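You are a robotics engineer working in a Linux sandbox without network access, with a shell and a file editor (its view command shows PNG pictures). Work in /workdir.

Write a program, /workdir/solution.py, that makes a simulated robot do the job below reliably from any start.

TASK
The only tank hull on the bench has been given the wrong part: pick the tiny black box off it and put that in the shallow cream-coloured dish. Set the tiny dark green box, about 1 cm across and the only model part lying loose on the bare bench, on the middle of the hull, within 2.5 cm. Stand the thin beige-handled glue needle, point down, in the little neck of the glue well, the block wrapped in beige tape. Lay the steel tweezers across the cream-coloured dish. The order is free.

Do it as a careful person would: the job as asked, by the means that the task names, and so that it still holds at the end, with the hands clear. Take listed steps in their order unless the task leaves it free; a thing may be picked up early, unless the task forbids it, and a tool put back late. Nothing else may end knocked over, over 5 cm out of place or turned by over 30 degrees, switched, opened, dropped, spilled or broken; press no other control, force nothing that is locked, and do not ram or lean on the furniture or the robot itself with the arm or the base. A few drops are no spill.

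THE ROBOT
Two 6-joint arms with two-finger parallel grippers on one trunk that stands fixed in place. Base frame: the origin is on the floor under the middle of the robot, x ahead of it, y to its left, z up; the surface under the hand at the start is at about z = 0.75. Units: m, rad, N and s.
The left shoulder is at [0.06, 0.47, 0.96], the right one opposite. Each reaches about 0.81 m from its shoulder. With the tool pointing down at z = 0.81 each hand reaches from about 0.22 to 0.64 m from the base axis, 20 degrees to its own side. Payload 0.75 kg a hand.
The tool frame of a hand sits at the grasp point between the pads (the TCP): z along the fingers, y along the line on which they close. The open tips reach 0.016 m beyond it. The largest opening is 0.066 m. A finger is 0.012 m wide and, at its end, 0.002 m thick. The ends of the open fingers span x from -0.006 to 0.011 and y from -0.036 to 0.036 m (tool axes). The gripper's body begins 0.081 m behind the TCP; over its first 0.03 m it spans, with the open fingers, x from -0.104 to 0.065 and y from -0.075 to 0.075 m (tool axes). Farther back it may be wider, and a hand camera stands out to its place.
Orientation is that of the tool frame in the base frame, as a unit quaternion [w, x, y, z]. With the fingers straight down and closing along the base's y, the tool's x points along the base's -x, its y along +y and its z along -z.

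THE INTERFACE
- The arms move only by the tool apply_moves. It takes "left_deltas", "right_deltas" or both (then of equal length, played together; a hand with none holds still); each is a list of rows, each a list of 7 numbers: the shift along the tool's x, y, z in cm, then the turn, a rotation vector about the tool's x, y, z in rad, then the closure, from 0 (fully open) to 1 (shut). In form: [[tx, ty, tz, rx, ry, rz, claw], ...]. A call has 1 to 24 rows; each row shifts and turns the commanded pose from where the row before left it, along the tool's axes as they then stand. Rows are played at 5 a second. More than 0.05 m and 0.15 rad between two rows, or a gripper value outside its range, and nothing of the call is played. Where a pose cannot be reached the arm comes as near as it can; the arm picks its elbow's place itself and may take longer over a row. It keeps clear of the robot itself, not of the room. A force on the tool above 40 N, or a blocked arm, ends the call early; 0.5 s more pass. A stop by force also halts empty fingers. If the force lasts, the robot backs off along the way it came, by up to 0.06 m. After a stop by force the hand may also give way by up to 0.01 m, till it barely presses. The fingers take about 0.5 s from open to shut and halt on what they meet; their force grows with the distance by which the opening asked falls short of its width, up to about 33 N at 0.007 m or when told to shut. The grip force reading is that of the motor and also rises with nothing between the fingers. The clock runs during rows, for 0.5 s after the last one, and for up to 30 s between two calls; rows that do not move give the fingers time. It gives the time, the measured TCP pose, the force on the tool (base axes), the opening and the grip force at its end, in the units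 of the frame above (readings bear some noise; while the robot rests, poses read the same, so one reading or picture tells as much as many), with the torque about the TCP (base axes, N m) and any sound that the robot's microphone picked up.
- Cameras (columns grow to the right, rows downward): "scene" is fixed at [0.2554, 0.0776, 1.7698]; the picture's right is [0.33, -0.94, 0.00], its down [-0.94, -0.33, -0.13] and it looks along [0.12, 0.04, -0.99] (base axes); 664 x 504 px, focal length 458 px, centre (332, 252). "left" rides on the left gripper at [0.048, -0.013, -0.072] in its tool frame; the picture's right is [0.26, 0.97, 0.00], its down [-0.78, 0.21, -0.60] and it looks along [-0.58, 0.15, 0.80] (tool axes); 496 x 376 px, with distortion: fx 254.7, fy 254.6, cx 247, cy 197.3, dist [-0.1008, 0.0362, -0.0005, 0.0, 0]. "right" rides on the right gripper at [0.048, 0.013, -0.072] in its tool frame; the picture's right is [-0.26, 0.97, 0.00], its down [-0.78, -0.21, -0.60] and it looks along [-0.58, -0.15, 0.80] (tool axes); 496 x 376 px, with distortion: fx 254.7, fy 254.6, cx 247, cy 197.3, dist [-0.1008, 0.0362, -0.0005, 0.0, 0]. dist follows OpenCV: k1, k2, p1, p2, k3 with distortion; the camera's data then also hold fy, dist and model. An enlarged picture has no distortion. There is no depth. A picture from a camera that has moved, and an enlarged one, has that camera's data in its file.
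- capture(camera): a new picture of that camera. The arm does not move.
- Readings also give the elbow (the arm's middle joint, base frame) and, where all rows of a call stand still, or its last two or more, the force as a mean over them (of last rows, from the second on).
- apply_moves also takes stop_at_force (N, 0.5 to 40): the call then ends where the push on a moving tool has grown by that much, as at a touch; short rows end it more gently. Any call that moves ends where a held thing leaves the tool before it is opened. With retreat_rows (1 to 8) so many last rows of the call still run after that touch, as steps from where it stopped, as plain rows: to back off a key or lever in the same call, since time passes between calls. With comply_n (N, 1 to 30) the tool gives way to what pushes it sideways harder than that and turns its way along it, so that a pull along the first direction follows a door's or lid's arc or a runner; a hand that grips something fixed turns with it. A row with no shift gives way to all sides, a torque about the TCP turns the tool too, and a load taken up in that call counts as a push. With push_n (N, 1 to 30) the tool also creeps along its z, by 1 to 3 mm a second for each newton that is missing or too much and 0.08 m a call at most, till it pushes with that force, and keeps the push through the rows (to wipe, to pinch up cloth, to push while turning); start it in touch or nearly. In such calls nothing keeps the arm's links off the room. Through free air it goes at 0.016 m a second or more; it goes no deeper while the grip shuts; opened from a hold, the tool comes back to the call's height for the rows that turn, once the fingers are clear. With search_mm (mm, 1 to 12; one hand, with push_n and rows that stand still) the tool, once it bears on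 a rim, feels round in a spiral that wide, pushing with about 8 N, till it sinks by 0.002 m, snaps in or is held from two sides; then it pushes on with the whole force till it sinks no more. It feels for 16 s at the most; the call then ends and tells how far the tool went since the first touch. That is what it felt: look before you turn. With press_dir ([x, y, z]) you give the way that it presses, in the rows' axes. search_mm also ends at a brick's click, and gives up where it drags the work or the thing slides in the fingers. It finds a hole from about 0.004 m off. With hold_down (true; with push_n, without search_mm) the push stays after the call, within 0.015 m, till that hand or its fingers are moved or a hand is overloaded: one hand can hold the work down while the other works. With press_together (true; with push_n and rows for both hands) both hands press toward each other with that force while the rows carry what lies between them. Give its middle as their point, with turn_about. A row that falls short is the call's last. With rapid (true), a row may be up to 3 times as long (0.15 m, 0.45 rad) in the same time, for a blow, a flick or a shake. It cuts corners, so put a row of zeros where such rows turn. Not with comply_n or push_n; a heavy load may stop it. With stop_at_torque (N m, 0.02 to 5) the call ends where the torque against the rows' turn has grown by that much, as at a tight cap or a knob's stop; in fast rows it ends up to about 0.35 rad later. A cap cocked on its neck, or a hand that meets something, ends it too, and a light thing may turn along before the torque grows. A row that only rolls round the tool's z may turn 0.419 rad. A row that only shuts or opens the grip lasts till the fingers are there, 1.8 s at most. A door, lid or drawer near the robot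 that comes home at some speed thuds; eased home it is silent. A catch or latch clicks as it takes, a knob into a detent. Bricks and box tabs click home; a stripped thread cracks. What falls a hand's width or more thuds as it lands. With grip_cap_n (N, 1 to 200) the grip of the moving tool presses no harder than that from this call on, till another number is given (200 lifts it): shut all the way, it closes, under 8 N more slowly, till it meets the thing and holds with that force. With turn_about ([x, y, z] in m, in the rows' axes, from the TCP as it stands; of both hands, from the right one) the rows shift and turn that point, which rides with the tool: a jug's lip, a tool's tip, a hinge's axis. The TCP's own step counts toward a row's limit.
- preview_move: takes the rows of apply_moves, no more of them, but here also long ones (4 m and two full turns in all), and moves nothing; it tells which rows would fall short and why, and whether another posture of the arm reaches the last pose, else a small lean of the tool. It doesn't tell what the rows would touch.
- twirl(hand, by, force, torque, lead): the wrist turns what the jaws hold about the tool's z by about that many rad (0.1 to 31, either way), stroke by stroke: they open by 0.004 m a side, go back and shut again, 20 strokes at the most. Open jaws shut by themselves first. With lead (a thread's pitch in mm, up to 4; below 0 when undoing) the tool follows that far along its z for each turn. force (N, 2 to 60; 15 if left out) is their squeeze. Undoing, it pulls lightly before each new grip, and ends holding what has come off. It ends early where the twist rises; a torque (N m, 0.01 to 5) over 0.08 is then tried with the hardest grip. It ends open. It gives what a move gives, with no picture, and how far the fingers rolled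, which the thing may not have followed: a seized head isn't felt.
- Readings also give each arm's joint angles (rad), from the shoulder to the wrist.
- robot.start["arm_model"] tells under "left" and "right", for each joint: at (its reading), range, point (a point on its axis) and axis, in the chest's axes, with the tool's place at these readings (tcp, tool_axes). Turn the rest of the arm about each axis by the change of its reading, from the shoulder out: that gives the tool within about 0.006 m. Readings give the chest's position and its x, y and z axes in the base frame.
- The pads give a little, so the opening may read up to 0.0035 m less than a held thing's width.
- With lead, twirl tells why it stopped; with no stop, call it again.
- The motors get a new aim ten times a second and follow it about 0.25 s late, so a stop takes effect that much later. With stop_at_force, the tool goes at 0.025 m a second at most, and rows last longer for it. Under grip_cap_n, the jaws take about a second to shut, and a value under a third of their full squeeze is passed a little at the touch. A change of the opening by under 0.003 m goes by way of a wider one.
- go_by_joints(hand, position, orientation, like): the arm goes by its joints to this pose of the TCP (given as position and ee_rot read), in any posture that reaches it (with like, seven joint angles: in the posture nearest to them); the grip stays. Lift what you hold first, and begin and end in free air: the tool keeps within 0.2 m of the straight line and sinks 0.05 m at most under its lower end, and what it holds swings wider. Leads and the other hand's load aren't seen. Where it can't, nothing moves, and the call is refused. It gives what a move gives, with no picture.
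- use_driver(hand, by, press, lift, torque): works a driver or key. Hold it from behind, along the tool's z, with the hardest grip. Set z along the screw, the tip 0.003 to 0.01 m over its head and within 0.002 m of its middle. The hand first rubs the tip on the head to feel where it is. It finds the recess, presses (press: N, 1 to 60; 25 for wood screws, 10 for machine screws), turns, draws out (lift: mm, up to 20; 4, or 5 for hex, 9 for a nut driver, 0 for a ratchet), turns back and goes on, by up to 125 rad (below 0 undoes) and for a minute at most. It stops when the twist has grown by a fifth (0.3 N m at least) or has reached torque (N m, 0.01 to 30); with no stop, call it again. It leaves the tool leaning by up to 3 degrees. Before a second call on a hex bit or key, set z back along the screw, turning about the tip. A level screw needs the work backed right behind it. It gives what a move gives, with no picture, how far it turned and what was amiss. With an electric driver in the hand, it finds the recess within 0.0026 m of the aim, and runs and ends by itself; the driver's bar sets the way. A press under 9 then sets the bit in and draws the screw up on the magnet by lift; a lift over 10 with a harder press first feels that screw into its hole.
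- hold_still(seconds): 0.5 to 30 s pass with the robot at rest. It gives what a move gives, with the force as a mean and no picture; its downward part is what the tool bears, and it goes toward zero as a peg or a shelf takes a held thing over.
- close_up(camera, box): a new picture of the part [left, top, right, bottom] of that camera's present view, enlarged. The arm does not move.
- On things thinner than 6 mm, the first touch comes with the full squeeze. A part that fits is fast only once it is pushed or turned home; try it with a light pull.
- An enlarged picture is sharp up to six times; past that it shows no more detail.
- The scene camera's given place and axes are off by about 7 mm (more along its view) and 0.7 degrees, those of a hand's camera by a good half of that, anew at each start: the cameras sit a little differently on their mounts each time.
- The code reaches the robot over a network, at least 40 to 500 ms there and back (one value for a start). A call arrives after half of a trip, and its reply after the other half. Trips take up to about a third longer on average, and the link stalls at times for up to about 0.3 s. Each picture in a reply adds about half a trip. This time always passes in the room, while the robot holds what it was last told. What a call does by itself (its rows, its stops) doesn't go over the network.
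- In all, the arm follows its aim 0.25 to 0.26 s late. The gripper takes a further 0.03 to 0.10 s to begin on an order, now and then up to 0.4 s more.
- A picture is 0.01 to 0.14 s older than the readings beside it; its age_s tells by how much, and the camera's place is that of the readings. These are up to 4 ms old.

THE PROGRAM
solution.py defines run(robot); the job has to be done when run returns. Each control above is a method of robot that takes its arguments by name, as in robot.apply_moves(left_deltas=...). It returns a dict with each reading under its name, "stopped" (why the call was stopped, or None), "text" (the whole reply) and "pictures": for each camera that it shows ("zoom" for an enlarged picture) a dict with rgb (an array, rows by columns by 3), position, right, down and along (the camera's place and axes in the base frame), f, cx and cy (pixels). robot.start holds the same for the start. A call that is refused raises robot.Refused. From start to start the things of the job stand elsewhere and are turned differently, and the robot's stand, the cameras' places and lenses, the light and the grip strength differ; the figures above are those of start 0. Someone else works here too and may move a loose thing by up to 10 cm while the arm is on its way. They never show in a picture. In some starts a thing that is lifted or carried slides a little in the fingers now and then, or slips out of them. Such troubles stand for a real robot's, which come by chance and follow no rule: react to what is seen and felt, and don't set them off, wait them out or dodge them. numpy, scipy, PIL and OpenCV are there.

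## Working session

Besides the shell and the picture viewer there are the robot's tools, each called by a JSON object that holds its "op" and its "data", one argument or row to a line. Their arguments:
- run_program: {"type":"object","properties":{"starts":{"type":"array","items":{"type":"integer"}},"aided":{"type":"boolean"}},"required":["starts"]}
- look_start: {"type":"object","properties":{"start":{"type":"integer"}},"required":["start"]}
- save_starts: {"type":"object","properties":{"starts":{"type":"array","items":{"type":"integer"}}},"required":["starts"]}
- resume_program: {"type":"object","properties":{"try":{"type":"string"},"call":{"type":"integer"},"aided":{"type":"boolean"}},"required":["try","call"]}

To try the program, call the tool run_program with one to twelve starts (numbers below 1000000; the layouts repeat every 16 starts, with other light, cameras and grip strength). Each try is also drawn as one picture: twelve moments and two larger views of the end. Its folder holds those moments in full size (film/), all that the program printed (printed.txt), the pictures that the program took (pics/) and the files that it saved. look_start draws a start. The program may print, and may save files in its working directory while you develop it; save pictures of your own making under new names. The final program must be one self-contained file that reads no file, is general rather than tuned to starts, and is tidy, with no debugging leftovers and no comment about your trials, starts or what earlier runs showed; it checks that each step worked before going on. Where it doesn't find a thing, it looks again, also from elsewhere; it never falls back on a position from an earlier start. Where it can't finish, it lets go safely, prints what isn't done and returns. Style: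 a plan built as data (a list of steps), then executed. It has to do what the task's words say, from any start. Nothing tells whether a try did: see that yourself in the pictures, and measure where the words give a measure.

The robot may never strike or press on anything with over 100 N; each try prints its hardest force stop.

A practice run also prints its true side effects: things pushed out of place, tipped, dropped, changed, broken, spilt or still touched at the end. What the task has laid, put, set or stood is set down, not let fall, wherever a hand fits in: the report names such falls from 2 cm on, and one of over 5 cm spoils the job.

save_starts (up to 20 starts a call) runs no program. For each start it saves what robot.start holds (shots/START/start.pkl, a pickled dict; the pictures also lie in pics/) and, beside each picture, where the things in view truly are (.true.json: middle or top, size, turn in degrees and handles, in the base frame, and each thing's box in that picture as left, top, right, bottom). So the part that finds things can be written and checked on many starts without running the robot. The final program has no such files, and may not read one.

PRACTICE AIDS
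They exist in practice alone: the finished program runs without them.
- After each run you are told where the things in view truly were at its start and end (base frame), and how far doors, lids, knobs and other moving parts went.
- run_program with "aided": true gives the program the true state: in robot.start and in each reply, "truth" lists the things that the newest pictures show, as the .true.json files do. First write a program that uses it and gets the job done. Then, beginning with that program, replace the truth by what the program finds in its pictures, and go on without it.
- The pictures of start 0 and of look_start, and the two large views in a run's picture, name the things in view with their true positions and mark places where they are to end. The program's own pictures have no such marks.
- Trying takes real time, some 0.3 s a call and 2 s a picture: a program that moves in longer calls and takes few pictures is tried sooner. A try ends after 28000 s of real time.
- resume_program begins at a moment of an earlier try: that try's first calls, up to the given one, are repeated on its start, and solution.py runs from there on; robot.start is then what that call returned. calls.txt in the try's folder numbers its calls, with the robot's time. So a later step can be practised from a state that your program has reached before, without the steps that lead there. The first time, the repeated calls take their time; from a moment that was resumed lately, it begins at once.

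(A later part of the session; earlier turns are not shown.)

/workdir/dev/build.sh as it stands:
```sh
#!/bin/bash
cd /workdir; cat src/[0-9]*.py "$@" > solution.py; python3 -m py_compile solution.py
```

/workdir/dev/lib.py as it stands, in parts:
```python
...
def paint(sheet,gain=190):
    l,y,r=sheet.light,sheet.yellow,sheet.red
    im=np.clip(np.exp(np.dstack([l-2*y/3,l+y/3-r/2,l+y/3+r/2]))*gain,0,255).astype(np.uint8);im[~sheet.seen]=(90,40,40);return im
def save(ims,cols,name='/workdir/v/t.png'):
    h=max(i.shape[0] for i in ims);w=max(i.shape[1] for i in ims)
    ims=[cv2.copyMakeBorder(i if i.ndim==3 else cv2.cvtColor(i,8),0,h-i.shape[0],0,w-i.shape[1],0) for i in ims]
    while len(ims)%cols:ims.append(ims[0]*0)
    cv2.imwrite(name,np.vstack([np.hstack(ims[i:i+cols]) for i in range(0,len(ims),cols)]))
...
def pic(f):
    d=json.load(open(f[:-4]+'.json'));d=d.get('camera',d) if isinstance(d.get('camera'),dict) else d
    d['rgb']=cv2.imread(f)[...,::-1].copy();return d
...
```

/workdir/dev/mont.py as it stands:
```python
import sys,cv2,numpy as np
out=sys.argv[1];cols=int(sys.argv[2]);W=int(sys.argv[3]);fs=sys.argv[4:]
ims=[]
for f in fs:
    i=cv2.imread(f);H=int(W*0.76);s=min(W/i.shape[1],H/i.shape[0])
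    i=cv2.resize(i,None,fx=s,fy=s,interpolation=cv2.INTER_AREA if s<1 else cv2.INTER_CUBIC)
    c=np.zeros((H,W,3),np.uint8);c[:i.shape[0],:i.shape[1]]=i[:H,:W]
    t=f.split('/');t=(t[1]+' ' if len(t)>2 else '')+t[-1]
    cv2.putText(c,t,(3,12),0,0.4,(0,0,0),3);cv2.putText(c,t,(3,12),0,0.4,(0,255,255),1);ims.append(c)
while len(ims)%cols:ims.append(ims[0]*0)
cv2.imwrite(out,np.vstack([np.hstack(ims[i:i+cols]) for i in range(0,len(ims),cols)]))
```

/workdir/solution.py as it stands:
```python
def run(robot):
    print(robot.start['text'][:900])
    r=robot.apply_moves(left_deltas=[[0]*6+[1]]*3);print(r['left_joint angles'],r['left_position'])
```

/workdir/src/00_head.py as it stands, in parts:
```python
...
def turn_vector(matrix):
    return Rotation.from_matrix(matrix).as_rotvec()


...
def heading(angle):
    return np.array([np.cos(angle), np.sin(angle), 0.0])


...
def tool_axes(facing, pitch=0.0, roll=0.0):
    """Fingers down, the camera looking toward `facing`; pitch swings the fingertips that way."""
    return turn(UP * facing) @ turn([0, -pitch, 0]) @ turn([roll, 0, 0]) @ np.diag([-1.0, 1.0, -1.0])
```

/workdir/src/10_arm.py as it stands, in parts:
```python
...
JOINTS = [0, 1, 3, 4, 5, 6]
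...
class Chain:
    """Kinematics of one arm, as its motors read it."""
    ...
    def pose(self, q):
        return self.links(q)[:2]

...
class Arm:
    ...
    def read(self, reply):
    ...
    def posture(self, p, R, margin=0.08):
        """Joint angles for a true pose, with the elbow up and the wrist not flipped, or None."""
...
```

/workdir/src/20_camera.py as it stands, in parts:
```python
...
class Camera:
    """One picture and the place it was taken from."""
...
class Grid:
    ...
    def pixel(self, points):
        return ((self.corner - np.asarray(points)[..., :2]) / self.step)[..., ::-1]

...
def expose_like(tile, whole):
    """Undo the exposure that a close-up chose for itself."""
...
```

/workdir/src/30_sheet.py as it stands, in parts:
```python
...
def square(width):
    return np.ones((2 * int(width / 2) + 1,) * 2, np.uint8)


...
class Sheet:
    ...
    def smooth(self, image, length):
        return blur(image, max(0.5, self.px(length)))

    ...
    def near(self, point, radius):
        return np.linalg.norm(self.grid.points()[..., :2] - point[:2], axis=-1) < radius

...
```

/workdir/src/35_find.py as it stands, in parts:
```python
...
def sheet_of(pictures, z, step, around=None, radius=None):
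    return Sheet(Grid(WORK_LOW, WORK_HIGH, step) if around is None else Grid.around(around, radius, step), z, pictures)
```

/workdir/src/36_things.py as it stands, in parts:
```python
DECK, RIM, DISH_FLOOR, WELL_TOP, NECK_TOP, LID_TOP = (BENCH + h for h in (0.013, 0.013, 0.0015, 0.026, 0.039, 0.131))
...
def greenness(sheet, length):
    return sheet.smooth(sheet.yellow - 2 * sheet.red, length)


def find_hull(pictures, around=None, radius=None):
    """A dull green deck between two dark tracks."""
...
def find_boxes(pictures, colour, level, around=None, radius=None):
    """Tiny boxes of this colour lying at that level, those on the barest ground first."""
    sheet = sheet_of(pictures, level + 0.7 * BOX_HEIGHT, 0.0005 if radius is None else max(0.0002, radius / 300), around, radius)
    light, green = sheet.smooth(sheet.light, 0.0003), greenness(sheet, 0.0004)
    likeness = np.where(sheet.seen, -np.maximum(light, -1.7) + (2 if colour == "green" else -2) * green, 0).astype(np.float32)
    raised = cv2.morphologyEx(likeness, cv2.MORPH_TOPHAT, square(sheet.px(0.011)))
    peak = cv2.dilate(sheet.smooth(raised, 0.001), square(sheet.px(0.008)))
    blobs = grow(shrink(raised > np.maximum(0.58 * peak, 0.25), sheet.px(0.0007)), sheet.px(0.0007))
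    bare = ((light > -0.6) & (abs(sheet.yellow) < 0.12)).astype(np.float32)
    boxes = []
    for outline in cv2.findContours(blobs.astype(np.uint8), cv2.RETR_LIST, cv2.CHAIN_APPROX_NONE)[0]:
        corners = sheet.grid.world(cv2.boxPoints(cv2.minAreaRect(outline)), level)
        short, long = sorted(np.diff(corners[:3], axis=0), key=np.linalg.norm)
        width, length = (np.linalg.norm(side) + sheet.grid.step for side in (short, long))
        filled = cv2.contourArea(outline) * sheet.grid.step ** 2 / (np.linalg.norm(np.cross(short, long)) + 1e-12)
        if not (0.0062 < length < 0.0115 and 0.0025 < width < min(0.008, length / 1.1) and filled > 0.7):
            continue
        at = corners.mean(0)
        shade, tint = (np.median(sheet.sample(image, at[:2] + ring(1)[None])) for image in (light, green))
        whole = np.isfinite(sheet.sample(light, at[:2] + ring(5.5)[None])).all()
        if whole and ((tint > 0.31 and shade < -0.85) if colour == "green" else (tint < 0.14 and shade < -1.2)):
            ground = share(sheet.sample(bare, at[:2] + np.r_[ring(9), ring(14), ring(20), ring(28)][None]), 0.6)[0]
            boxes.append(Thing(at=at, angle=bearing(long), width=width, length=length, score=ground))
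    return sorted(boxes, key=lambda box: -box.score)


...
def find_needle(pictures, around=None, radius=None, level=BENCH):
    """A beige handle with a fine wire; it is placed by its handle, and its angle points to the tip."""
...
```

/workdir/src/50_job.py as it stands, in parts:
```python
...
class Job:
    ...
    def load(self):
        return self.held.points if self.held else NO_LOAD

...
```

```bash
cd /workdir; cat dev/lib.py | head -60; export OMP_NUM_THREADS=1; dev/build.sh; cat > /tmp/a.py <<'E'
import sys,pickle; sys.path.insert(0,'/workdir')
from solution import *
np.set_printoptions(precision=3,suppress=True)
st=pickle.load(open('shots/0/start.pkl','rb'))
r=Thing(start=st); a=Arm(r,'left')
print(a.chain.limits)
w,x,y,z=[0.34, 0.542, 0.749, -0.174]
R=Rotation.from_quat([x,y,z,w]).as_matrix(); print(R)
G=tool_axes(np.radians(-45),np.radians(68)); print(G); print(np.degrees(turn_vector(R@G.T)))
p=np.array([0.298,0.0021,0.8532])+R@TIP
for f in range(-105,16,15):
  for pit in (60,68,76):
    print(f,pit,a.posture(np.array([0.327,0,0.789+0.016+0.054]),tool_axes(np.radians(f),np.radians(pit))))
E
python3 /tmp/a.py; grep cal runs/012_start0/full.txt
```

```text
import pickle,sys,numpy as np,time,os,glob,cv2
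sys.path.insert(0,'/workdir')
from solution import *
np.set_printoptions(linewidth=200,suppress=True,precision=2)
def cam(d):
    c=Camera.__new__(Camera);c.__dict__=dict(d)
    if c.rgb.dtype==np.float16:c.rgb=c.rgb.astype(np.float32)
    return c
def remask(arm,camera,gap=0.066):
    p,R=arm.true_pose(camera.q);hidden=np.zeros(camera.rgb.shape[:2],np.uint8)
    for finger in finger_corners(gap,spare=0.001):
        outline=camera.project(p+between(finger[:-4])@R.T)
        cv2.fillConvexPoly(hidden,cv2.convexHull(np.clip(outline,-3000,3000).astype(np.int32)),1)
    camera.usable=~grow(hidden,2);return camera
def data(s):
    f=sorted(glob.glob(f'/workdir/runs/00[789]_start{s}/log.pkl'))[-1]
    st,LOG=pickle.load(open(f,'rb'));L=Arm(Thing(start=st),'left');L.errors=LOG['errors']
    T={}
    for t in LOG['truth']+[x for n in LOG['near'] for x in n[3]]:
        if 'centre' in t:T.setdefault(t['name'] if t['name']!='stowage box' else 'green' if t['centre'][2]<.758 else 'black',t)
    return Thing(st=st,L=L,T=T,LOG=LOG,whole=cam(LOG['whole']).shifted(LOG['scene']),tiles=[cam(d).shifted(LOG['scene']) for d in [LOG['whole']]+LOG['tiles']],
       views=[remask(L,L.true_camera(cam(d))) for d in LOG['views']],near={k:[remask(L,cam(c)),expose_like(remask(L,cam(z)),cam(c))] for k,c,z,t in LOG['near']})
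def paint(sheet,gain=190):
    l,y,r=sheet.light,sheet.yellow,sheet.red
    im=np.clip(np.exp(np.dstack([l-2*y/3,l+y/3-r/2,l+y/3+r/2]))*gain,0,255).astype(np.uint8);im[~sheet.seen]=(90,40,40);return im
def save(ims,cols,name='/workdir/v/t.png'):
    h=max(i.shape[0] for i in ims);w=max(i.shape[1] for i in ims)
    ims=[cv2.copyMakeBorder(i if i.ndim==3 else cv2.cvtColor(i,8),0,h-i.shape[0],0,w-i.shape[1],0) for i in ims]
    while len(ims)%cols:ims.append(ims[0]*0)
    cv2.imwrite(name,np.vstack([np.hstack(ims[i:i+cols]) for i in range(0,len(ims),cols)]))
import json
def pic(f):
    d=json.load(open(f[:-4]+'.json'));d=d.get('camera',d) if isinstance(d.get('camera'),dict) else d
    d['rgb']=cv2.imread(f)[...,::-1].copy();return d
def handpic(L,f):
    c=Camera(pic(f));R=c.R@L.mount[1].T;p=c.p-R@L.mount[0]
    e=L.errors;L.errors=np.zeros(12);c.q=L.posture(p+R@TIP,R,-1);L.errors=e
    return c
[[-3.054  3.054]
 [-1.815  1.222]
 [ 0.035  3.107]
 [-3.054  3.054]
 [-1.833  2.199]
 [-3.054  3.054]]
[[-0.182  0.93   0.32 ]
 [ 0.693  0.352 -0.629]
 [-0.697  0.108 -0.708]]
[[-0.265  0.707  0.656]
 [ 0.265  0.707 -0.656]
 [-0.927  0.    -0.375]]
[ 23.137   7.639 -22.613]
-105 60 [ 0.747  0.577  1.763  1.468  0.878 -2.17 ]
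-105 68 [ 0.718  0.626  1.791  1.639  0.986 -2.348]
-105 76 [ 0.697  0.689  1.8   -1.371 -1.114  0.659]
-90 60 [ 0.818  0.49   1.935  1.815  0.656 -2.315]
-90 68 [ 0.794  0.54   1.976 -1.119 -0.808  0.604]
-90 76 [ 0.775  0.606  1.996 -0.987 -0.98   0.457]
-75 60 [ 0.926  0.435  2.044  2.359  0.476 -2.618]
-75 68 [ 0.911  0.485  2.095 -0.601 -0.688  0.33 ]
-75 76 [ 0.9    0.556  2.122 -0.511 -0.908  0.227]
-60 60 [ 1.057  0.416  2.081  0.023 -0.402 -0.017]
-60 68 [ 1.058  0.467  2.136  0.016 -0.647 -0.01 ]
-60 76 [ 1.058  0.539  2.164  0.014 -0.888 -0.007]
-45 60 [ 1.188  0.437  2.04  -2.323  0.484  2.594]
-45 68 [ 1.204  0.487  2.091  0.631 -0.692 -0.348]
-45 76 [ 1.215  0.558  2.117  0.538 -0.91  -0.241]
-30 60 [ 1.294  0.494  1.927 -1.793  0.666  2.302]
-30 68 [ 1.319  0.544  1.968  1.142 -0.816 -0.617]
-30 76 [ 1.338  0.61   1.987  1.009 -0.986 -0.47 ]
-15 60 [ 1.364  0.582  1.752 -1.453  0.891  2.163]
-15 68 [ 1.392  0.631  1.779 -1.622  0.997  2.337]
-15 76 [ 1.414  0.694  1.788 -1.753  1.122  2.471]
0 60 [ 1.397  0.697  1.523 -1.224  1.135  2.095]
0 68 [ 1.426  0.748  1.534 -1.359  1.217  2.214]
0 76 [ 1.446  0.809  1.531 -1.477  1.312  2.311]
15 60 [ 1.401  0.839  1.238 -1.066  1.397  2.056]
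15 68 [ 1.427  0.896  1.227 -1.182  1.467  2.124]
15 76 [ 1.446  0.959  1.208 -1.292  1.544  2.179]
cal 613 [ 0.8  0.   0.  -1.9 -1.2  1.5]
cal 226 [ 0.4  0.4 -0.5 -2.2  1.1  0.2]
```

{"op": "resume_program", "data": {
  "try": "012_start0",
  "call": 185
}}

```text
start 0: the program crashed; ended at 344 s after 0 calls; force stops 0; side effects: glue needle is still touched; picture: runs/015_start0/film.png
truly, at the start (base frame, m): glue needle middle [0.32, 0.136, 0.752], turned 0.0 degrees; taped glue well middle [0.327, 0.0, 0.769], turned -90.0 degrees; stowage box middle [0.43, 0.17, 0.765], turned -90.0 degrees; dish flaps top [0.495, 0.288, 0.751], turned 132.0 degrees; stowage box middle [0.388, 0.277, 0.751], turned -45.0 degrees; glue-stained reject hull middle [0.43, 0.17, 0.759], turned 0.0 degrees; steel tweezers middle [0.668, 0.197, 0.754], turned 152.0 degrees; taped flap dish middle [0.495, 0.288, 0.756], turned 132.0 degrees; lid middle [0.474, -0.002, 0.868], turned 70.0 degrees; lid middle [0.5, 0.05, 0.878], turned -134.0 degrees; glue bottle middle [0.474, -0.002, 0.811], turned 70.0 degrees; glue remover bottle middle [0.5, 0.05, 0.816], turned -134.0 degrees; hatch cover middle [0.383, -0.066, 0.752], turned -90.0 degrees; hatch cover middle [0.395, -0.06, 0.752], turned -50.0 degrees; black dipping cap middle [0.274, 0.023, 0.754], turned -90.0 degrees; hatch cover middle [0.404, -0.069, 0.755], turned -20.0 degrees
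truly, at the end (base frame, m): taped glue well middle [0.327, 0.0, 0.769], turned -90.0 degrees; stowage box middle [0.499, 0.31, 0.753], turned -15.0 degrees; dish flaps top [0.495, 0.287, 0.751], turned 132.0 degrees; stowage box middle [0.438, 0.163, 0.765], turned 90.0 degrees; glue-stained reject hull middle [0.44, 0.165, 0.759], turned 0.0 degrees; steel tweezers middle [0.483, 0.293, 0.767], turned 166.0 degrees; taped flap dish middle [0.495, 0.287, 0.756], turned 132.0 degrees; hook dish middle [0.261, -0.063, 0.757], turned -90.0 degrees; plate dish middle [0.33, -0.134, 0.757], turned -90.0 degrees; wheel dish middle [0.407, -0.079, 0.757], turned -90.0 degrees; lid middle [0.474, -0.002, 0.868], turned 70.0 degrees; glue bottle middle [0.474, -0.002, 0.811], turned 70.0 degrees; lid middle [0.5, 0.05, 0.878], turned -134.0 degrees; glue remover bottle middle [0.5, 0.05, 0.816], turned -134.0 degrees; domed cream lid middle [0.484, -0.091, 0.779], turned -90.0 degrees; hair tie middle [0.483, -0.094, 0.752]
truly, parts that move: dial turns from 0 (shut) to 355 (open) degrees: 0 at the start, 0 to 0 on the way, 0 at the end; tweezer arm turns from 0 (shut) to 6 (open) degrees: -0 at the start, -0 to 6.1 on the way, -0 at the end
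Traceback (most recent call last):
  File "solution.py", line 1494, in run
    job = Job(robot)
  File "solution.py", line 937, in __init__
    self.arm, self.helper = Arm(robot, "left"), Arm(robot, "right")
                            ~~~^^^^^^^^^^^^^^^
  File "solution.py", line 129, in __init__
    camera, (p, R) = Camera(robot.start["pictures"][side]), self.read_pose
                            ~~~~~~~~~~~~~~~~~~~~~~~^^^^^^
KeyError: 'left'
```

```bash
cd /workdir; cat > solution.py <<'E'
def run(robot):
    print(robot.start['text'][:700])
E
```

```text
(no output)
```

{"op": "resume_program", "data": {
  "try": "012_start0",
  "call": 185
}}

```text
start 0: the program ran to its end; ended at 344 s after 0 calls; force stops 0; side effects: glue needle is still touched; picture: runs/016_start0/film.png
truly, at the start (base frame, m): glue needle middle [0.32, 0.136, 0.752], turned 0.0 degrees; taped glue well middle [0.327, 0.0, 0.769], turned -90.0 degrees; stowage box middle [0.43, 0.17, 0.765], turned -90.0 degrees; dish flaps top [0.495, 0.288, 0.751], turned 132.0 degrees; stowage box middle [0.388, 0.277, 0.751], turned -45.0 degrees; glue-stained reject hull middle [0.43, 0.17, 0.759], turned 0.0 degrees; steel tweezers middle [0.668, 0.197, 0.754], turned 152.0 degrees; taped flap dish middle [0.495, 0.288, 0.756], turned 132.0 degrees; lid middle [0.474, -0.002, 0.868], turned 70.0 degrees; lid middle [0.5, 0.05, 0.878], turned -134.0 degrees; glue bottle middle [0.474, -0.002, 0.811], turned 70.0 degrees; glue remover bottle middle [0.5, 0.05, 0.816], turned -134.0 degrees; hatch cover middle [0.383, -0.066, 0.752], turned -90.0 degrees; hatch cover middle [0.395, -0.06, 0.752], turned -50.0 degrees; black dipping cap middle [0.274, 0.023, 0.754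], turned -90.0 degrees; hatch cover middle [0.404, -0.069, 0.755], turned -20.0 degrees
truly, at the end (base frame, m): glue needle middle [0.296, 0.0, 0.82], turned 137.0 degrees; taped glue well middle [0.327, 0.0, 0.769], turned -90.0 degrees; dish flaps top [0.495, 0.287, 0.751], turned 132.0 degrees; stowage box middle [0.438, 0.163, 0.765], turned 90.0 degrees; glue-stained reject hull middle [0.44, 0.165, 0.759], turned 0.0 degrees; steel tweezers middle [0.483, 0.293, 0.767], turned 166.0 degrees; taped flap dish middle [0.495, 0.287, 0.756], turned 132.0 degrees; hook dish middle [0.261, -0.063, 0.757], turned -90.0 degrees; plate dish middle [0.33, -0.134, 0.757], turned -90.0 degrees; wheel dish middle [0.407, -0.079, 0.757], turned -90.0 degrees; lid middle [0.474, -0.002, 0.868], turned 70.0 degrees; glue bottle middle [0.474, -0.002, 0.811], turned 70.0 degrees; lid middle [0.5, 0.05, 0.878], turned -134.0 degrees; glue remover bottle middle [0.5, 0.05, 0.816], turned -134.0 degrees; domed cream lid middle [0.484, -0.091, 0.779], turned -90.0 degrees; hair tie middle [0.483, -0.094, 0.752]
t: 343.8
left_position: [0.2979, 0.0043, 0.8512]
left_ee_rot: [0.33, 0.547, 0.75, -0.169]
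left_force: [8.0, -13.0, -5.9]
left_wrist_torque: [0.38, 0.19, -0.14]
left_finger_gap: 0.003
left_grasp_force: 14.4
left_joint angles: [1.098, 0.415, 0.0, 1.951, 0.229, 0.016, -0.389]
left_elbow: [0.1406, 0.3121, 1.2116]
left hand out of reach, approached as far as the arm can: row 18 (row 18: the arm can't take that pose from this posture; short by 0.005 m and 0.07 rad)
right_position: [0.3015, -0.4967, 1.0195]
right_ee_rot: [0.02, 0.006, 0.999, 0.026]
right_force: [0.6, -0.7, 0.6]
right_wrist_torque: [-0.03, 0.03, 0.04]
right_finger_gap: 0.0659
right_grasp_force: 0.3
right_joint angles: [-0.159, -0.39
```

```bash
cd /workdir; cat src/00_head.py src/10_arm.py > solution.py; cat >> solution.py <<'E'
def run(robot):
    np.set_printoptions(precision=3,suppress=True)
    ch=Chain(robot.start,'left')
    def jump(q):
        p,R=ch.pose(q);x,y,z,w=Rotation.from_matrix(R).as_quat()
        r=robot.go_by_joints(hand='left',position=p.tolist(),orientation=[w,x,y,z],like=np.insert(q,2,0).tolist())
        print(r['t'],r['stopped'],np.array(r['left_joint angles'])[JOINTS]-q,r['left_finger_gap'],r['left_grasp_force'])
        return r
    q=np.array(robot.start['left_joint angles'])[JOINTS]
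    r=jump(np.array([1.09,0.40,1.93,0.15,0.25,-0.39]))
    print([l for l in r['text'].split('\n') if not l.startswith(('left_','right_','chest'))])
    g=np.array([1.13,0.42,2.0,0.35,-0.25,-0.37]);jump(g)
    r=robot.apply_moves(left_deltas=[[0]*6+[1]]*3);print(r['t'],np.array(r['left_joint angles'])[JOINTS]-g)
    G=np.array([1.204,0.487,2.091,0.631,-0.692,-0.348]);rows=[];c=g
    for n in np.linspace(g,G,7)[1:]:
        (p0,R0),(p1,R1)=ch.pose(c),ch.pose(n);c=n
        rows.append([*map(float,R0.T@(p1-p0)*100),*map(float,turn_vector(R0.T@R1)),1])
    r=robot.apply_moves(left_deltas=rows);print(r['t'],np.array(r['left_joint angles'])[JOINTS]-G,'out of reach' in r['text'])
    jump(G)
E
python3 dev/mont.py v/t.png 3 600 runs/012_start2/pics/129_left.png runs/012_start2/pics/130_zoom.png runs/012_start8/pics/142_left.png runs/012_start8/pics/143_zoom.png runs/012_start0/pics/141_left.png runs/012_start0/pics/142_zoom.png
```

```text
(no output)
```

{"op": "resume_program", "data": {
  "try": "012_start0",
  "call": 185
}}

```text
start 0: the program ran to its end; ended at 350 s after 5 calls; force stops 0; side effects: glue needle is still touched; glue needle does not stay where it was left; picture: runs/017_start0/film.png
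truly, at the start (base frame, m): glue needle middle [0.32, 0.136, 0.752], turned 0.0 degrees; taped glue well middle [0.327, 0.0, 0.769], turned -90.0 degrees; stowage box middle [0.43, 0.17, 0.765], turned -90.0 degrees; dish flaps top [0.495, 0.288, 0.751], turned 132.0 degrees; stowage box middle [0.388, 0.277, 0.751], turned -45.0 degrees; glue-stained reject hull middle [0.43, 0.17, 0.759], turned 0.0 degrees; steel tweezers middle [0.668, 0.197, 0.754], turned 152.0 degrees; taped flap dish middle [0.495, 0.288, 0.756], turned 132.0 degrees; lid middle [0.474, -0.002, 0.868], turned 70.0 degrees; lid middle [0.5, 0.05, 0.878], turned -134.0 degrees; glue bottle middle [0.474, -0.002, 0.811], turned 70.0 degrees; glue remover bottle middle [0.5, 0.05, 0.816], turned -134.0 degrees; hatch cover middle [0.383, -0.066, 0.752], turned -90.0 degrees; hatch cover middle [0.395, -0.06, 0.752], turned -50.0 degrees; black dipping cap middle [0.274, 0.023, 0.754], turned -90.0 degrees; hatch cover middle [0.404, -0.069, 0.755], turned -20.0 degrees
truly, at the end (base frame, m): glue needle middle [0.319, -0.009, 0.841], turned 157.0 degrees; taped glue well middle [0.327, 0.0, 0.769], turned -90.0 degrees; dish flaps top [0.495, 0.287, 0.751], turned 132.0 degrees; stowage box middle [0.438, 0.163, 0.765], turned 90.0 degrees; glue-stained reject hull middle [0.44, 0.165, 0.759], turned 0.0 degrees; steel tweezers middle [0.483, 0.293, 0.767], turned 166.0 degrees; taped flap dish middle [0.495, 0.287, 0.756], turned 132.0 degrees; black dipping cap middle [0.274, 0.023, 0.754], turned -90.0 degrees; hook dish middle [0.261, -0.063, 0.757], turned -90.0 degrees; lid middle [0.474, -0.002, 0.868], turned 70.0 degrees; wheel dish middle [0.407, -0.079, 0.757], turned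 -90.0 degrees; glue bottle middle [0.474, -0.002, 0.811], turned 70.0 degrees; plate dish middle [0.33, -0.134, 0.757], turned -90.0 degrees; lid middle [0.5, 0.05, 0.878], turned -134.0 degrees; glue remover bottle middle [0.5, 0.05, 0.816], turned -134.0 degrees; domed cream lid middle [0.484, -0.091, 0.779], turned -90.0 degrees
344.9 None [ 0.003  0.015  0.013 -0.002 -0.004  0.001] 0.003 14.2
['t: 344.9']
346.2 None [-0.003  0.002  0.    -0.011  0.007  0.005] 0.003 14.3
347.4 [-0.003  0.004  0.    -0.006  0.006  0.003]
349.2 [-0.003  0.002 -0.004 -0.003  0.013  0.001] False
350.0 None [-0.003  0.002 -0.004 -0.001  0.011  0.001] 0.003 14.6
```

View /workdir/v/t.png

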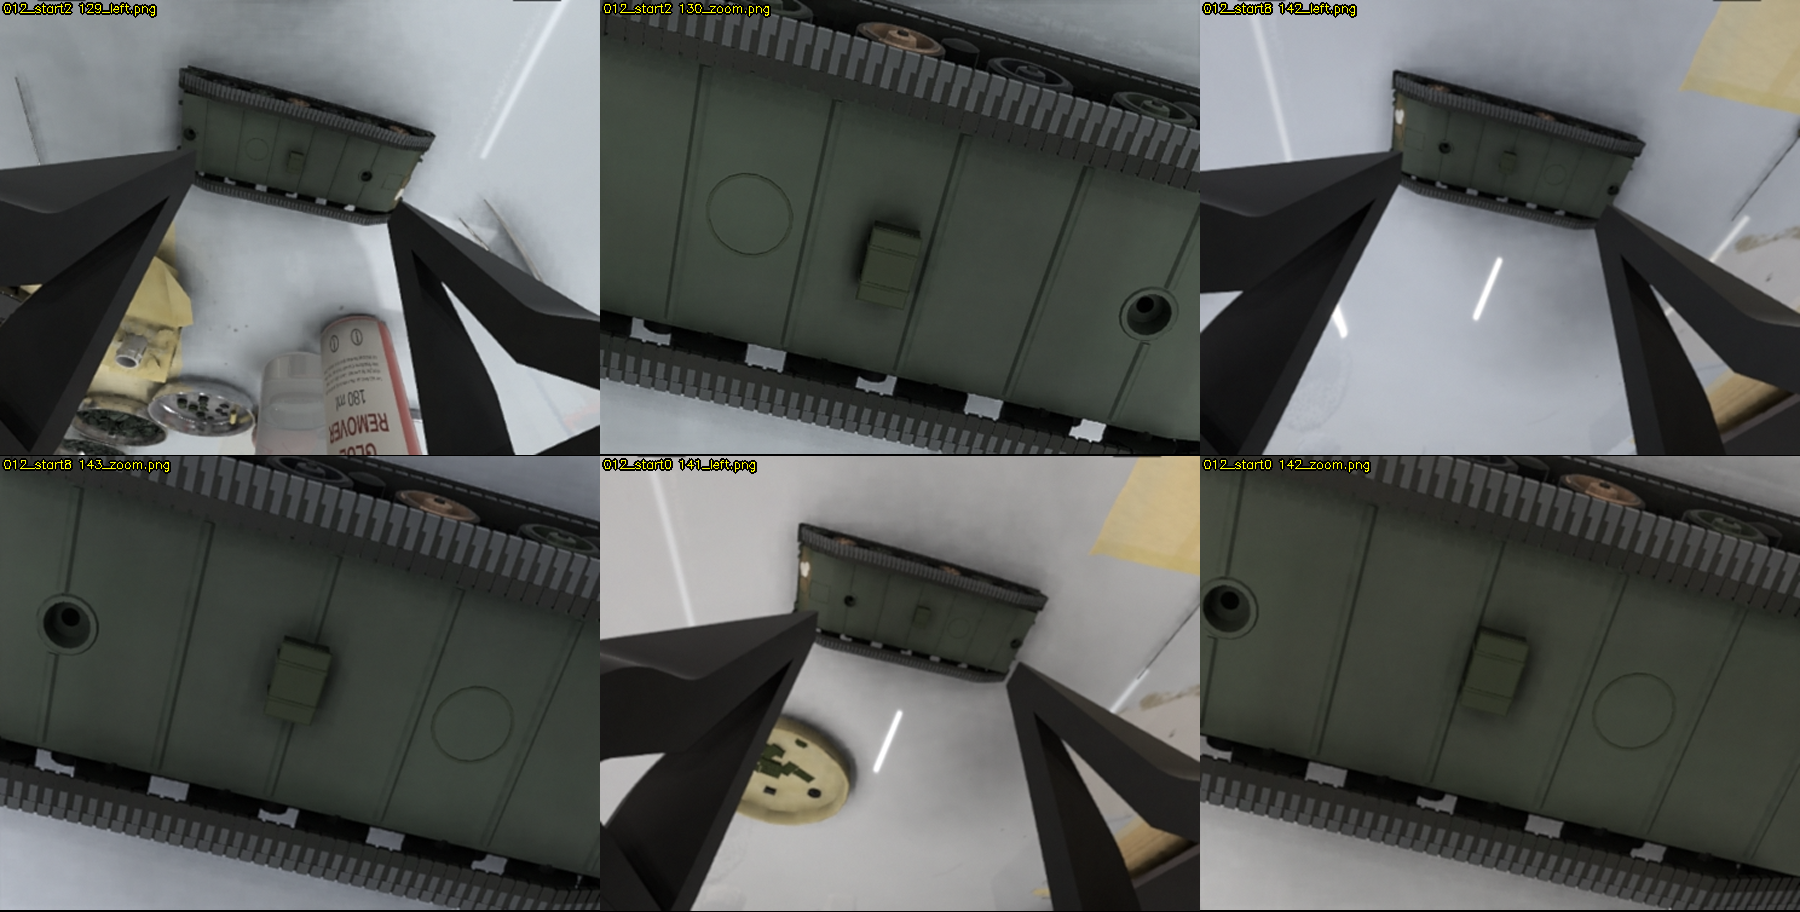

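```bash
cd /workdir; export OMP_NUM_THREADS=1; dev/build.sh; grep -n "green" runs/012_start{0,2,8}/full.txt | head -40 | cut -c1-150; ls runs/012_start2/pics | grep -v json | tr '\n' ' ' | cut -c1-2500
```

```text
runs/012_start0/full.txt:7:  see green box ([0.3914, 0.2759, 0.75], -45, 1.0, False)
runs/012_start0/full.txt:27:  see green box ([0.3914, 0.2759, 0.75], -45, 1.0, False)
runs/012_start0/full.txt:30:== green box 1 155.7
runs/012_start0/full.txt:32:  see green box ([0.3907, 0.2771, 0.75], -45, 1.0, False)
runs/012_start0/full.txt:42:  see green box ([0.4412, 0.1622, 0.763], -90, 0.08, True)
runs/012_start0/full.txt:47:  see green box None
runs/012_start0/full.txt:66:  see green box ([0.4405, 0.1627, 0.763], -90, 0.1, True)
runs/012_start0/full.txt:96:Done: set the green box on the middle of the hull
runs/012_start2/full.txt:7:  see green box ([0.3367, 0.2342, 0.75], -45, 1.0, False)
runs/012_start2/full.txt:27:  see green box ([0.3369, 0.2341, 0.75], -45, 1.0, False)
runs/012_start2/full.txt:30:== green box 1 142.2
runs/012_start2/full.txt:32:  see green box ([0.3361, 0.2345, 0.75], -48, 1.0, False)
runs/012_start2/full.txt:42:  see green box None
runs/012_start2/full.txt:43:Trouble: the green box is not seen on the hull
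runs/012_start2/full.txt:48:  see green box None
runs/012_start2/full.txt:51:== green box 2 210.8
runs/012_start2/full.txt:52:  see green box None
runs/012_start2/full.txt:53:  see green box ([0.4423, 0.1658, 0.763], -90, 0.1, True)
runs/012_start2/full.txt:58:  see green box ([0.4455, 0.1651, 0.763], -90, 0.1, True)
runs/012_start2/full.txt:77:  see green box ([0.4456, 0.1652, 0.763], -83, 0.1, True)
runs/012_start2/full.txt:103:  see green box ([0.4457, 0.1651, 0.763], -90, 0.1, True)
runs/012_start2/full.txt:112:  see green box ([0.4455, 0.1652, 0.763], -90, 0.1, True)
runs/012_start2/full.txt:121:  see green box ([0.4457, 0.1652, 0.763], -90, 0.1, True)
runs/012_start2/full.txt:130:  see green box ([0.4455, 0.1651, 0.763], -90, 0.1, True)
runs/012_start2/full.txt:139:  see green box ([0.4454, 0.1651, 0.763], -90, 0.1, True)
runs/012_start2/full.txt:148:  see green box None
runs/012_start2/full.txt:152:Done: set the green box on the middle of the hull
runs/012_start8/full.txt:7:  see green box ([0.2882, 0.235, 0.75], -164, 1.0, False)
runs/012_start8/full.txt:27:  see green box ([0.2882, 0.235, 0.75], -164, 1.0, False)
runs/012_start8/full.txt:30:== green box 1 158.5
runs/012_start8/full.txt:32:  see green box ([0.287, 0.2345, 0.75], -168, 1.0, False)
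runs/012_start8/full.txt:42:  see green box None
runs/012_start8/full.txt:43:Trouble: the green box is not seen on the hull
runs/012_start8/full.txt:48:  see green box ([0.4386, 0.1669, 0.763], -92, 0.11, True)
runs/012_start8/full.txt:67:  see green box ([0.4386, 0.1671, 0.763], -90, 0.1, True)
runs/012_start8/full.txt:94:  see green box ([0.4386, 0.1672, 0.763], -92, 0.1, True)
runs/012_start8/full.txt:103:  see green box ([0.4387, 0.1676, 0.763], -90, 0.1, True)
runs/012_start8/full.txt:112:  see green box ([0.4387, 0.167, 0.763], -90, 0.1, True)
runs/012_start8/full.txt:121:  see green box ([0.4387, 0.167, 0.763], -90, 0.1, True)
runs/012_start8/full.txt:130:  see green box ([0.4386, 0.1671, 0.763], -90, 0.1, True)
000_left.png 000_right.png 000_scene.png 004_scene.png 005_zoom.png 006_zoom.png 007_zoom.png 008_zoom.png 011_left.png 013_left.png 016_left.png 018_left.png 020_left.png 023_left.png 027_left.png 030_left.png 032_left.png 035_left.png 037_left.png 040_left.png 042_left.png 048_right.png 050_right.png 053_right.png 055_right.png 058_scene.png 059_zoom.png 060_zoom.png 061_zoom.png 062_zoom.png 068_left.png 069_zoom.png 080_left.png 081_zoom.png 090_left.png 091_zoom.png 094_scene.png 095_zoom.png 096_zoom.png 097_zoom.png 098_zoom.png 102_left.png 103_zoom.png 114_left.png 115_zoom.png 129_left.png 130_zoom.png 135_scene.png 136_zoom.png 137_zoom.png 138_zoom.png 139_zoom.png 143_left.png 144_zoom.png 146_left.png 147_zoom.png 151_scene.png 152_zoom.png 153_zoom.png 154_zoom.png 155_zoom.png 160_left.png 161_zoom.png 172_left.png 173_zoom.png 183_scene.png 184_zoom.png 185_zoom.png 186_zoom.png 187_zoom.png 192_left.png 193_zoom.png 205_right.png 206_zoom.png 208_right.png 209_zoom.png 213_right.png 214_zoom.png 217_right.png 218_zoom.png 223_right.png 224_zoom.png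 226_right.png 227_zoom.png 232_scene.png 233_zoom.png 234_zoom.png 235_zoom.png 236_zoom.png 239_scene.png 240_zoom.png 241_zoom.png 242_zoom.png 243_zoom.png 246_scene.png 247_zoom.png 248_zoom.png 249_zoom.png 250_zoom.png 253_scene.png 254_zoom.png 255_zoom.png 256_zoom.png 257_zoom.png 260_scene.png 261_zoom.png 262_zoom.png 263_zoom.png 264_zoom.png 267_scene.png 268_zoom.png 269_zoom.png 270_zoom.png 271_zoom.png 
```

```bash
cd /workdir; export OMP_NUM_THREADS=1; cat >> dev/lib.py <<'E'
def groups(run):
    out=[]
    for f in sorted(glob.glob(f'/workdir/runs/{run}/pics/*.png')):
        n,k=os.path.basename(f)[:-4].split('_')[:2]
        if k=='zoom': out[-1][2].append(f)
        else: out.append([int(n),k,[f]])
    return {n:(k,fs) for n,k,fs in out if len(fs)>1}
def load(fs):
    w=Camera(pic(fs[0]));return [w]+[expose_like(Camera(pic(f)),w) for f in fs[1:]]
E
cat > /tmp/b.py <<'E'
import sys;sys.path.insert(0,'/workdir/dev')
from lib import *
ims=[]
for run,ns in (('012_start2',(58,94,129,135,267)),('012_start8',None),('012_start0',None)):
    G=groups(run)
    if ns is None:
        sc=[n for n in G if G[n][0]=='scene']; ns=[sc[1],sc[2],[n for n in G if n in(141,142)][0],sc[3],sc[-1]]
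    for n in ns:
        P=load(G[n][1]); h=find_hull(P) or Thing(at=np.array([.43,.17,.763]))
        sh=sheet_of(P,DECK+.002,0.0003,h.at,0.03)
        y=sh.smooth(sh.yellow,0.0005); g=greenness(sh,0.0005)
        f=lambda a:np.clip((a-np.median(a[sh.near(h.at,0.011)]))*400+128,0,255).astype(np.uint8)
        ims+=[np.hstack([paint(sh,330),cv2.cvtColor(f(y),8)])]
        print(run,n,np.median(y[sh.near(h.at,0.011)]).round(2),y[sh.near(h.at,0.011)].max().round(2))
save(ims,5)
E
python3 /tmp/b.py
```

```text
012_start2 58 0.12 0.14
012_start2 94 0.12 0.14
012_start2 129 0.11 0.22
012_start2 135 0.12 0.27
012_start2 267 0.12 0.27
012_start8 63 0.11 0.15
012_start8 106 0.12 0.14
012_start8 142 0.11 0.22
012_start8 148 0.12 0.28
012_start8 308 0.12 0.27
012_start0 63 0.12 0.15
012_start0 105 0.12 0.15
012_start0 141 0.12 0.23
012_start0 146 0.13 0.25
012_start0 186 0.13 0.25
```

View /workdir/v/t.png

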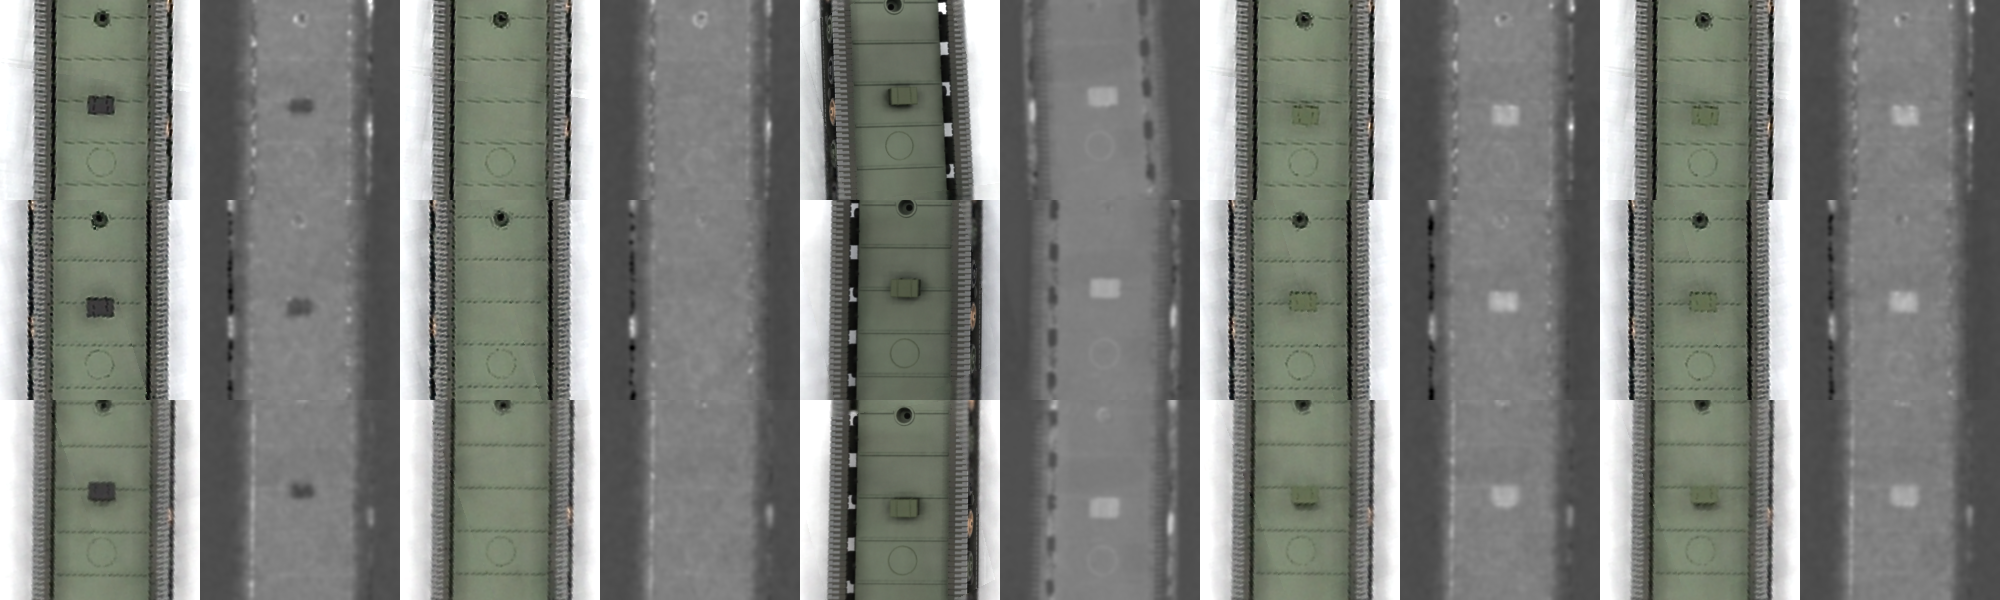

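```bash
cd /workdir; export OMP_NUM_THREADS=1; python3 - <<'E'
import re
f='src/36_things.py';s=open(f).read()
s=s.replace('''    likeness = np.where(sheet.seen, -np.maximum(light, -1.7) + (2 if colour == "green" else -2) * green, 0).astype(np.float32)
    raised = cv2.morphologyEx(likeness, cv2.MORPH_TOPHAT, square(sheet.px(0.011)))
''','''    if colour == "green" and level == DECK:
        likeness = 6 * sheet.smooth(sheet.yellow, 0.0004)
    else:
        likeness = -np.maximum(light, -1.7) + (2 if colour == "green" else -2) * green
    raised = cv2.morphologyEx((likeness * sheet.seen).astype(np.float32), cv2.MORPH_TOPHAT, square(sheet.px(0.011)))
''')
s=s.replace("        if whole and ((tint > 0.31","        DEBUG > 2 and print(at.round(3), round(shade, 2), round(tint, 2), round(length, 4), round(width, 4))\n        if whole and ((tint > 0.31")
open(f,'w').write(s)
E
dev/build.sh; grep -n "see needle" runs/012_start{2,8}/full.txt | cut -c1-150; cat > /tmp/b.py <<'E'
import sys;sys.path.insert(0,'/workdir/dev')
from lib import *
import solution;solution.DEBUG=3
ims=[]
for run,ns in (('012_start2',(58,94,129,135,143,146,267)),('012_start8',None),('012_start0',None)):
    G=groups(run)
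    if ns is None:
        sc=[n for n in G if G[n][0]=='scene']; ns=[sc[1],sc[2],[n for n in G if n in(141,142)][0],sc[3],sc[-1]]
    for n in ns:
        P=load(G[n][1]); h=find_hull(P) or Thing(at=np.array([.43,.17,.763]))
        print(run,n,len(find_boxes(P,'green',DECK,h.at,0.055)))
solution.DEBUG=0
for run in ('012_start2','012_start8'):
    G=groups(run);P=load(G[max(G)][1]);n=find_needle(P);print(n)
    if n:
        sh=sheet_of(P,BENCH,0.0003,n.at,0.08);im=paint(sh);a,b=sh.grid.pixel(np.array([n.at,n.at+0.05*heading(n.angle)])).astype(int)
        cv2.circle(im,tuple(a),4,(0,0,255));cv2.circle(im,tuple(b),4,(255,0,0));ims.append(im)
save(ims,2)
E
python3 /tmp/b.py
```

```text
runs/012_start2/full.txt:9:  see needle ([0.3365, 0.1121, 0.752], 90, 0.95, False)
runs/012_start2/full.txt:29:  see needle ([0.3365, 0.1121, 0.752], 90, 0.95, False)
runs/012_start2/full.txt:50:  see needle ([0.3365, 0.1121, 0.752], 90, 0.95, False)
runs/012_start2/full.txt:60:  see needle ([0.3365, 0.1121, 0.752], 90, 0.94, False)
runs/012_start2/full.txt:79:  see needle ([0.3365, 0.1121, 0.752], 90, 0.94, False)
runs/012_start2/full.txt:82:  see needle ([0.3355, 0.1122, 0.752], 90, 0.99, False)
runs/012_start2/full.txt:105:  see needle ([0.4074, 0.2686, 0.752], 141, 0.62, False)
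runs/012_start2/full.txt:114:  see needle ([0.4074, 0.2686, 0.752], 141, 0.61, False)
runs/012_start2/full.txt:123:  see needle ([0.4073, 0.2687, 0.752], 141, 0.61, False)
runs/012_start2/full.txt:132:  see needle ([0.4074, 0.2686, 0.752], 141, 0.62, False)
runs/012_start2/full.txt:141:  see needle ([0.4074, 0.2686, 0.752], 141, 0.61, False)
runs/012_start2/full.txt:150:  see needle ([0.4073, 0.2686, 0.752], 141, 0.61, False)
runs/012_start8/full.txt:9:  see needle ([0.3218, 0.1145, 0.752], 90, 0.93, False)
runs/012_start8/full.txt:29:  see needle ([0.3219, 0.1145, 0.752], 90, 0.92, False)
runs/012_start8/full.txt:50:  see needle ([0.3219, 0.1145, 0.752], 90, 0.93, False)
runs/012_start8/full.txt:69:  see needle ([0.3219, 0.1145, 0.752], 90, 0.93, False)
runs/012_start8/full.txt:72:  see needle ([0.3215, 0.1145, 0.752], 90, 0.97, False)
runs/012_start8/full.txt:96:  see needle ([0.6401, 0.2577, 0.752], 101, 0.57, False)
runs/012_start8/full.txt:105:  see needle ([0.6401, 0.2578, 0.752], 101, 0.56, False)
runs/012_start8/full.txt:114:  see needle ([0.6404, 0.2585, 0.752], 102, 0.56, False)
runs/012_start8/full.txt:123:  see needle ([0.6401, 0.2575, 0.752], 101, 0.56, False)
runs/012_start8/full.txt:132:  see needle ([0.6404, 0.2585, 0.752], 102, 0.56, False)
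runs/012_start8/full.txt:141:  see needle ([0.6401, 0.2578, 0.752], 101, 0.56, False)
[0.44 0.17 0.76] -1.08 0.27 0.0104 0.0057
012_start2 58 0
[0.39 0.12 0.76] -0.05 0.14 0.0114 0.0054
[0.49 0.18 0.76] -1.63 0.34 0.0073 0.0028
012_start2 94 1
[0.41 0.2  0.76] -1.71 0.21 0.0068 0.003
[0.42 0.2  0.76] -1.1 -0.06 0.0068 0.0026
[0.43 0.18 0.76] -1.35 0.34 0.0088 0.006
[0.46 0.2  0.76] -1.07 -0.05 0.0078 0.0028
[0.47 0.18 0.76] -0.84 0.16 0.0078 0.0028
012_start2 129 1
[0.44 0.16 0.76] -1.22 0.45 0.0078 0.0064
012_start2 135 1
[0.42 0.21 0.76] -1.49 -0.08 0.0088 0.0054
[0.43 0.15 0.76] -2.88 0.05 0.0068 0.004
[0.43 0.13 0.76] -3.01 0.25 0.0068 0.0027
[0.44 0.14 0.76] -2.42 0.06 0.0072 0.0065
[0.45 0.21 0.76] -1.42 -0.09 0.0092 0.0049
012_start2 143 0
[0.42 0.18 0.76] -1.24 0.37 0.008 0.0066
[0.47 0.19 0.76] -0.9 0.15 0.0076 0.0029
[0.47 0.17 0.76] -0.95 0.2 0.007 0.0032
012_start2 146 1
[0.44 0.16 0.76] -1.21 0.45 0.0078 0.0062
012_start2 267 1
[0.38 0.18 0.76] -1.37 0.05 0.0062 0.003
[0.47 0.18 0.76] -1.85 0.29 0.0072 0.0031
012_start8 63 0
[0.48 0.18 0.76] -1.76 0.35 0.0078 0.003
012_start8 106 1
[0.41 0.15 0.76] -1.71 0.17 0.0072 0.003
[0.43 0.22 0.76] 0.31 -0.0 0.0103 0.0037
[0.43 0.15 0.76] -1.15 -0.06 0.0068 0.0025
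[0.43 0.17 0.76] -1.41 0.37 0.0088 0.0056
[0.46 0.15 0.76] -1.09 -0.08 0.0074 0.0026
[0.48 0.17 0.76] -0.91 0.16 0.0102 0.004
012_start8 142 1
[0.43 0.16 0.76] -1.22 0.45 0.0084 0.006
[0.48 0.18 0.76] -1.56 0.27 0.0064 0.003
012_start8 148 1
[0.43 0.16 0.76] -1.22 0.46 0.0084 0.006
012_start8 308 1
[0.38 0.1  0.76] -0.08 0.15 0.0094 0.0042
[0.46 0.13 0.76] -0.94 -0.05 0.0068 0.0026
012_start0 63 0
012_start0 105 0
[0.39 0.14 0.76] -1.76 0.09 0.0092 0.0027
[0.43 0.15 0.76] -0.99 -0.07 0.007 0.0026
[0.43 0.17 0.76] -1.33 0.36 0.0088 0.0062
[0.45 0.18 0.76] -2.39 0.17 0.008 0.0044
[0.46 0.14 0.76] -0.94 -0.09 0.007 0.003
[0.47 0.18 0.76] -2.42 0.19 0.0074 0.0028
012_start0 141 1
[0.44 0.15 0.76] -1.21 0.41 0.0082 0.0066
012_start0 146 1
[0.44 0.15 0.76] -1.21 0.4 0.0084 0.0066
012_start0 186 1
namespace(at=array([0.4 , 0.26, 0.75]), angle=np.float64(2.4609142453120043), score=0.558265765493265)
namespace(at=array([0.63, 0.25, 0.75]), angle=np.float64(1.7734290529514385), score=0.5641973207876695)
```

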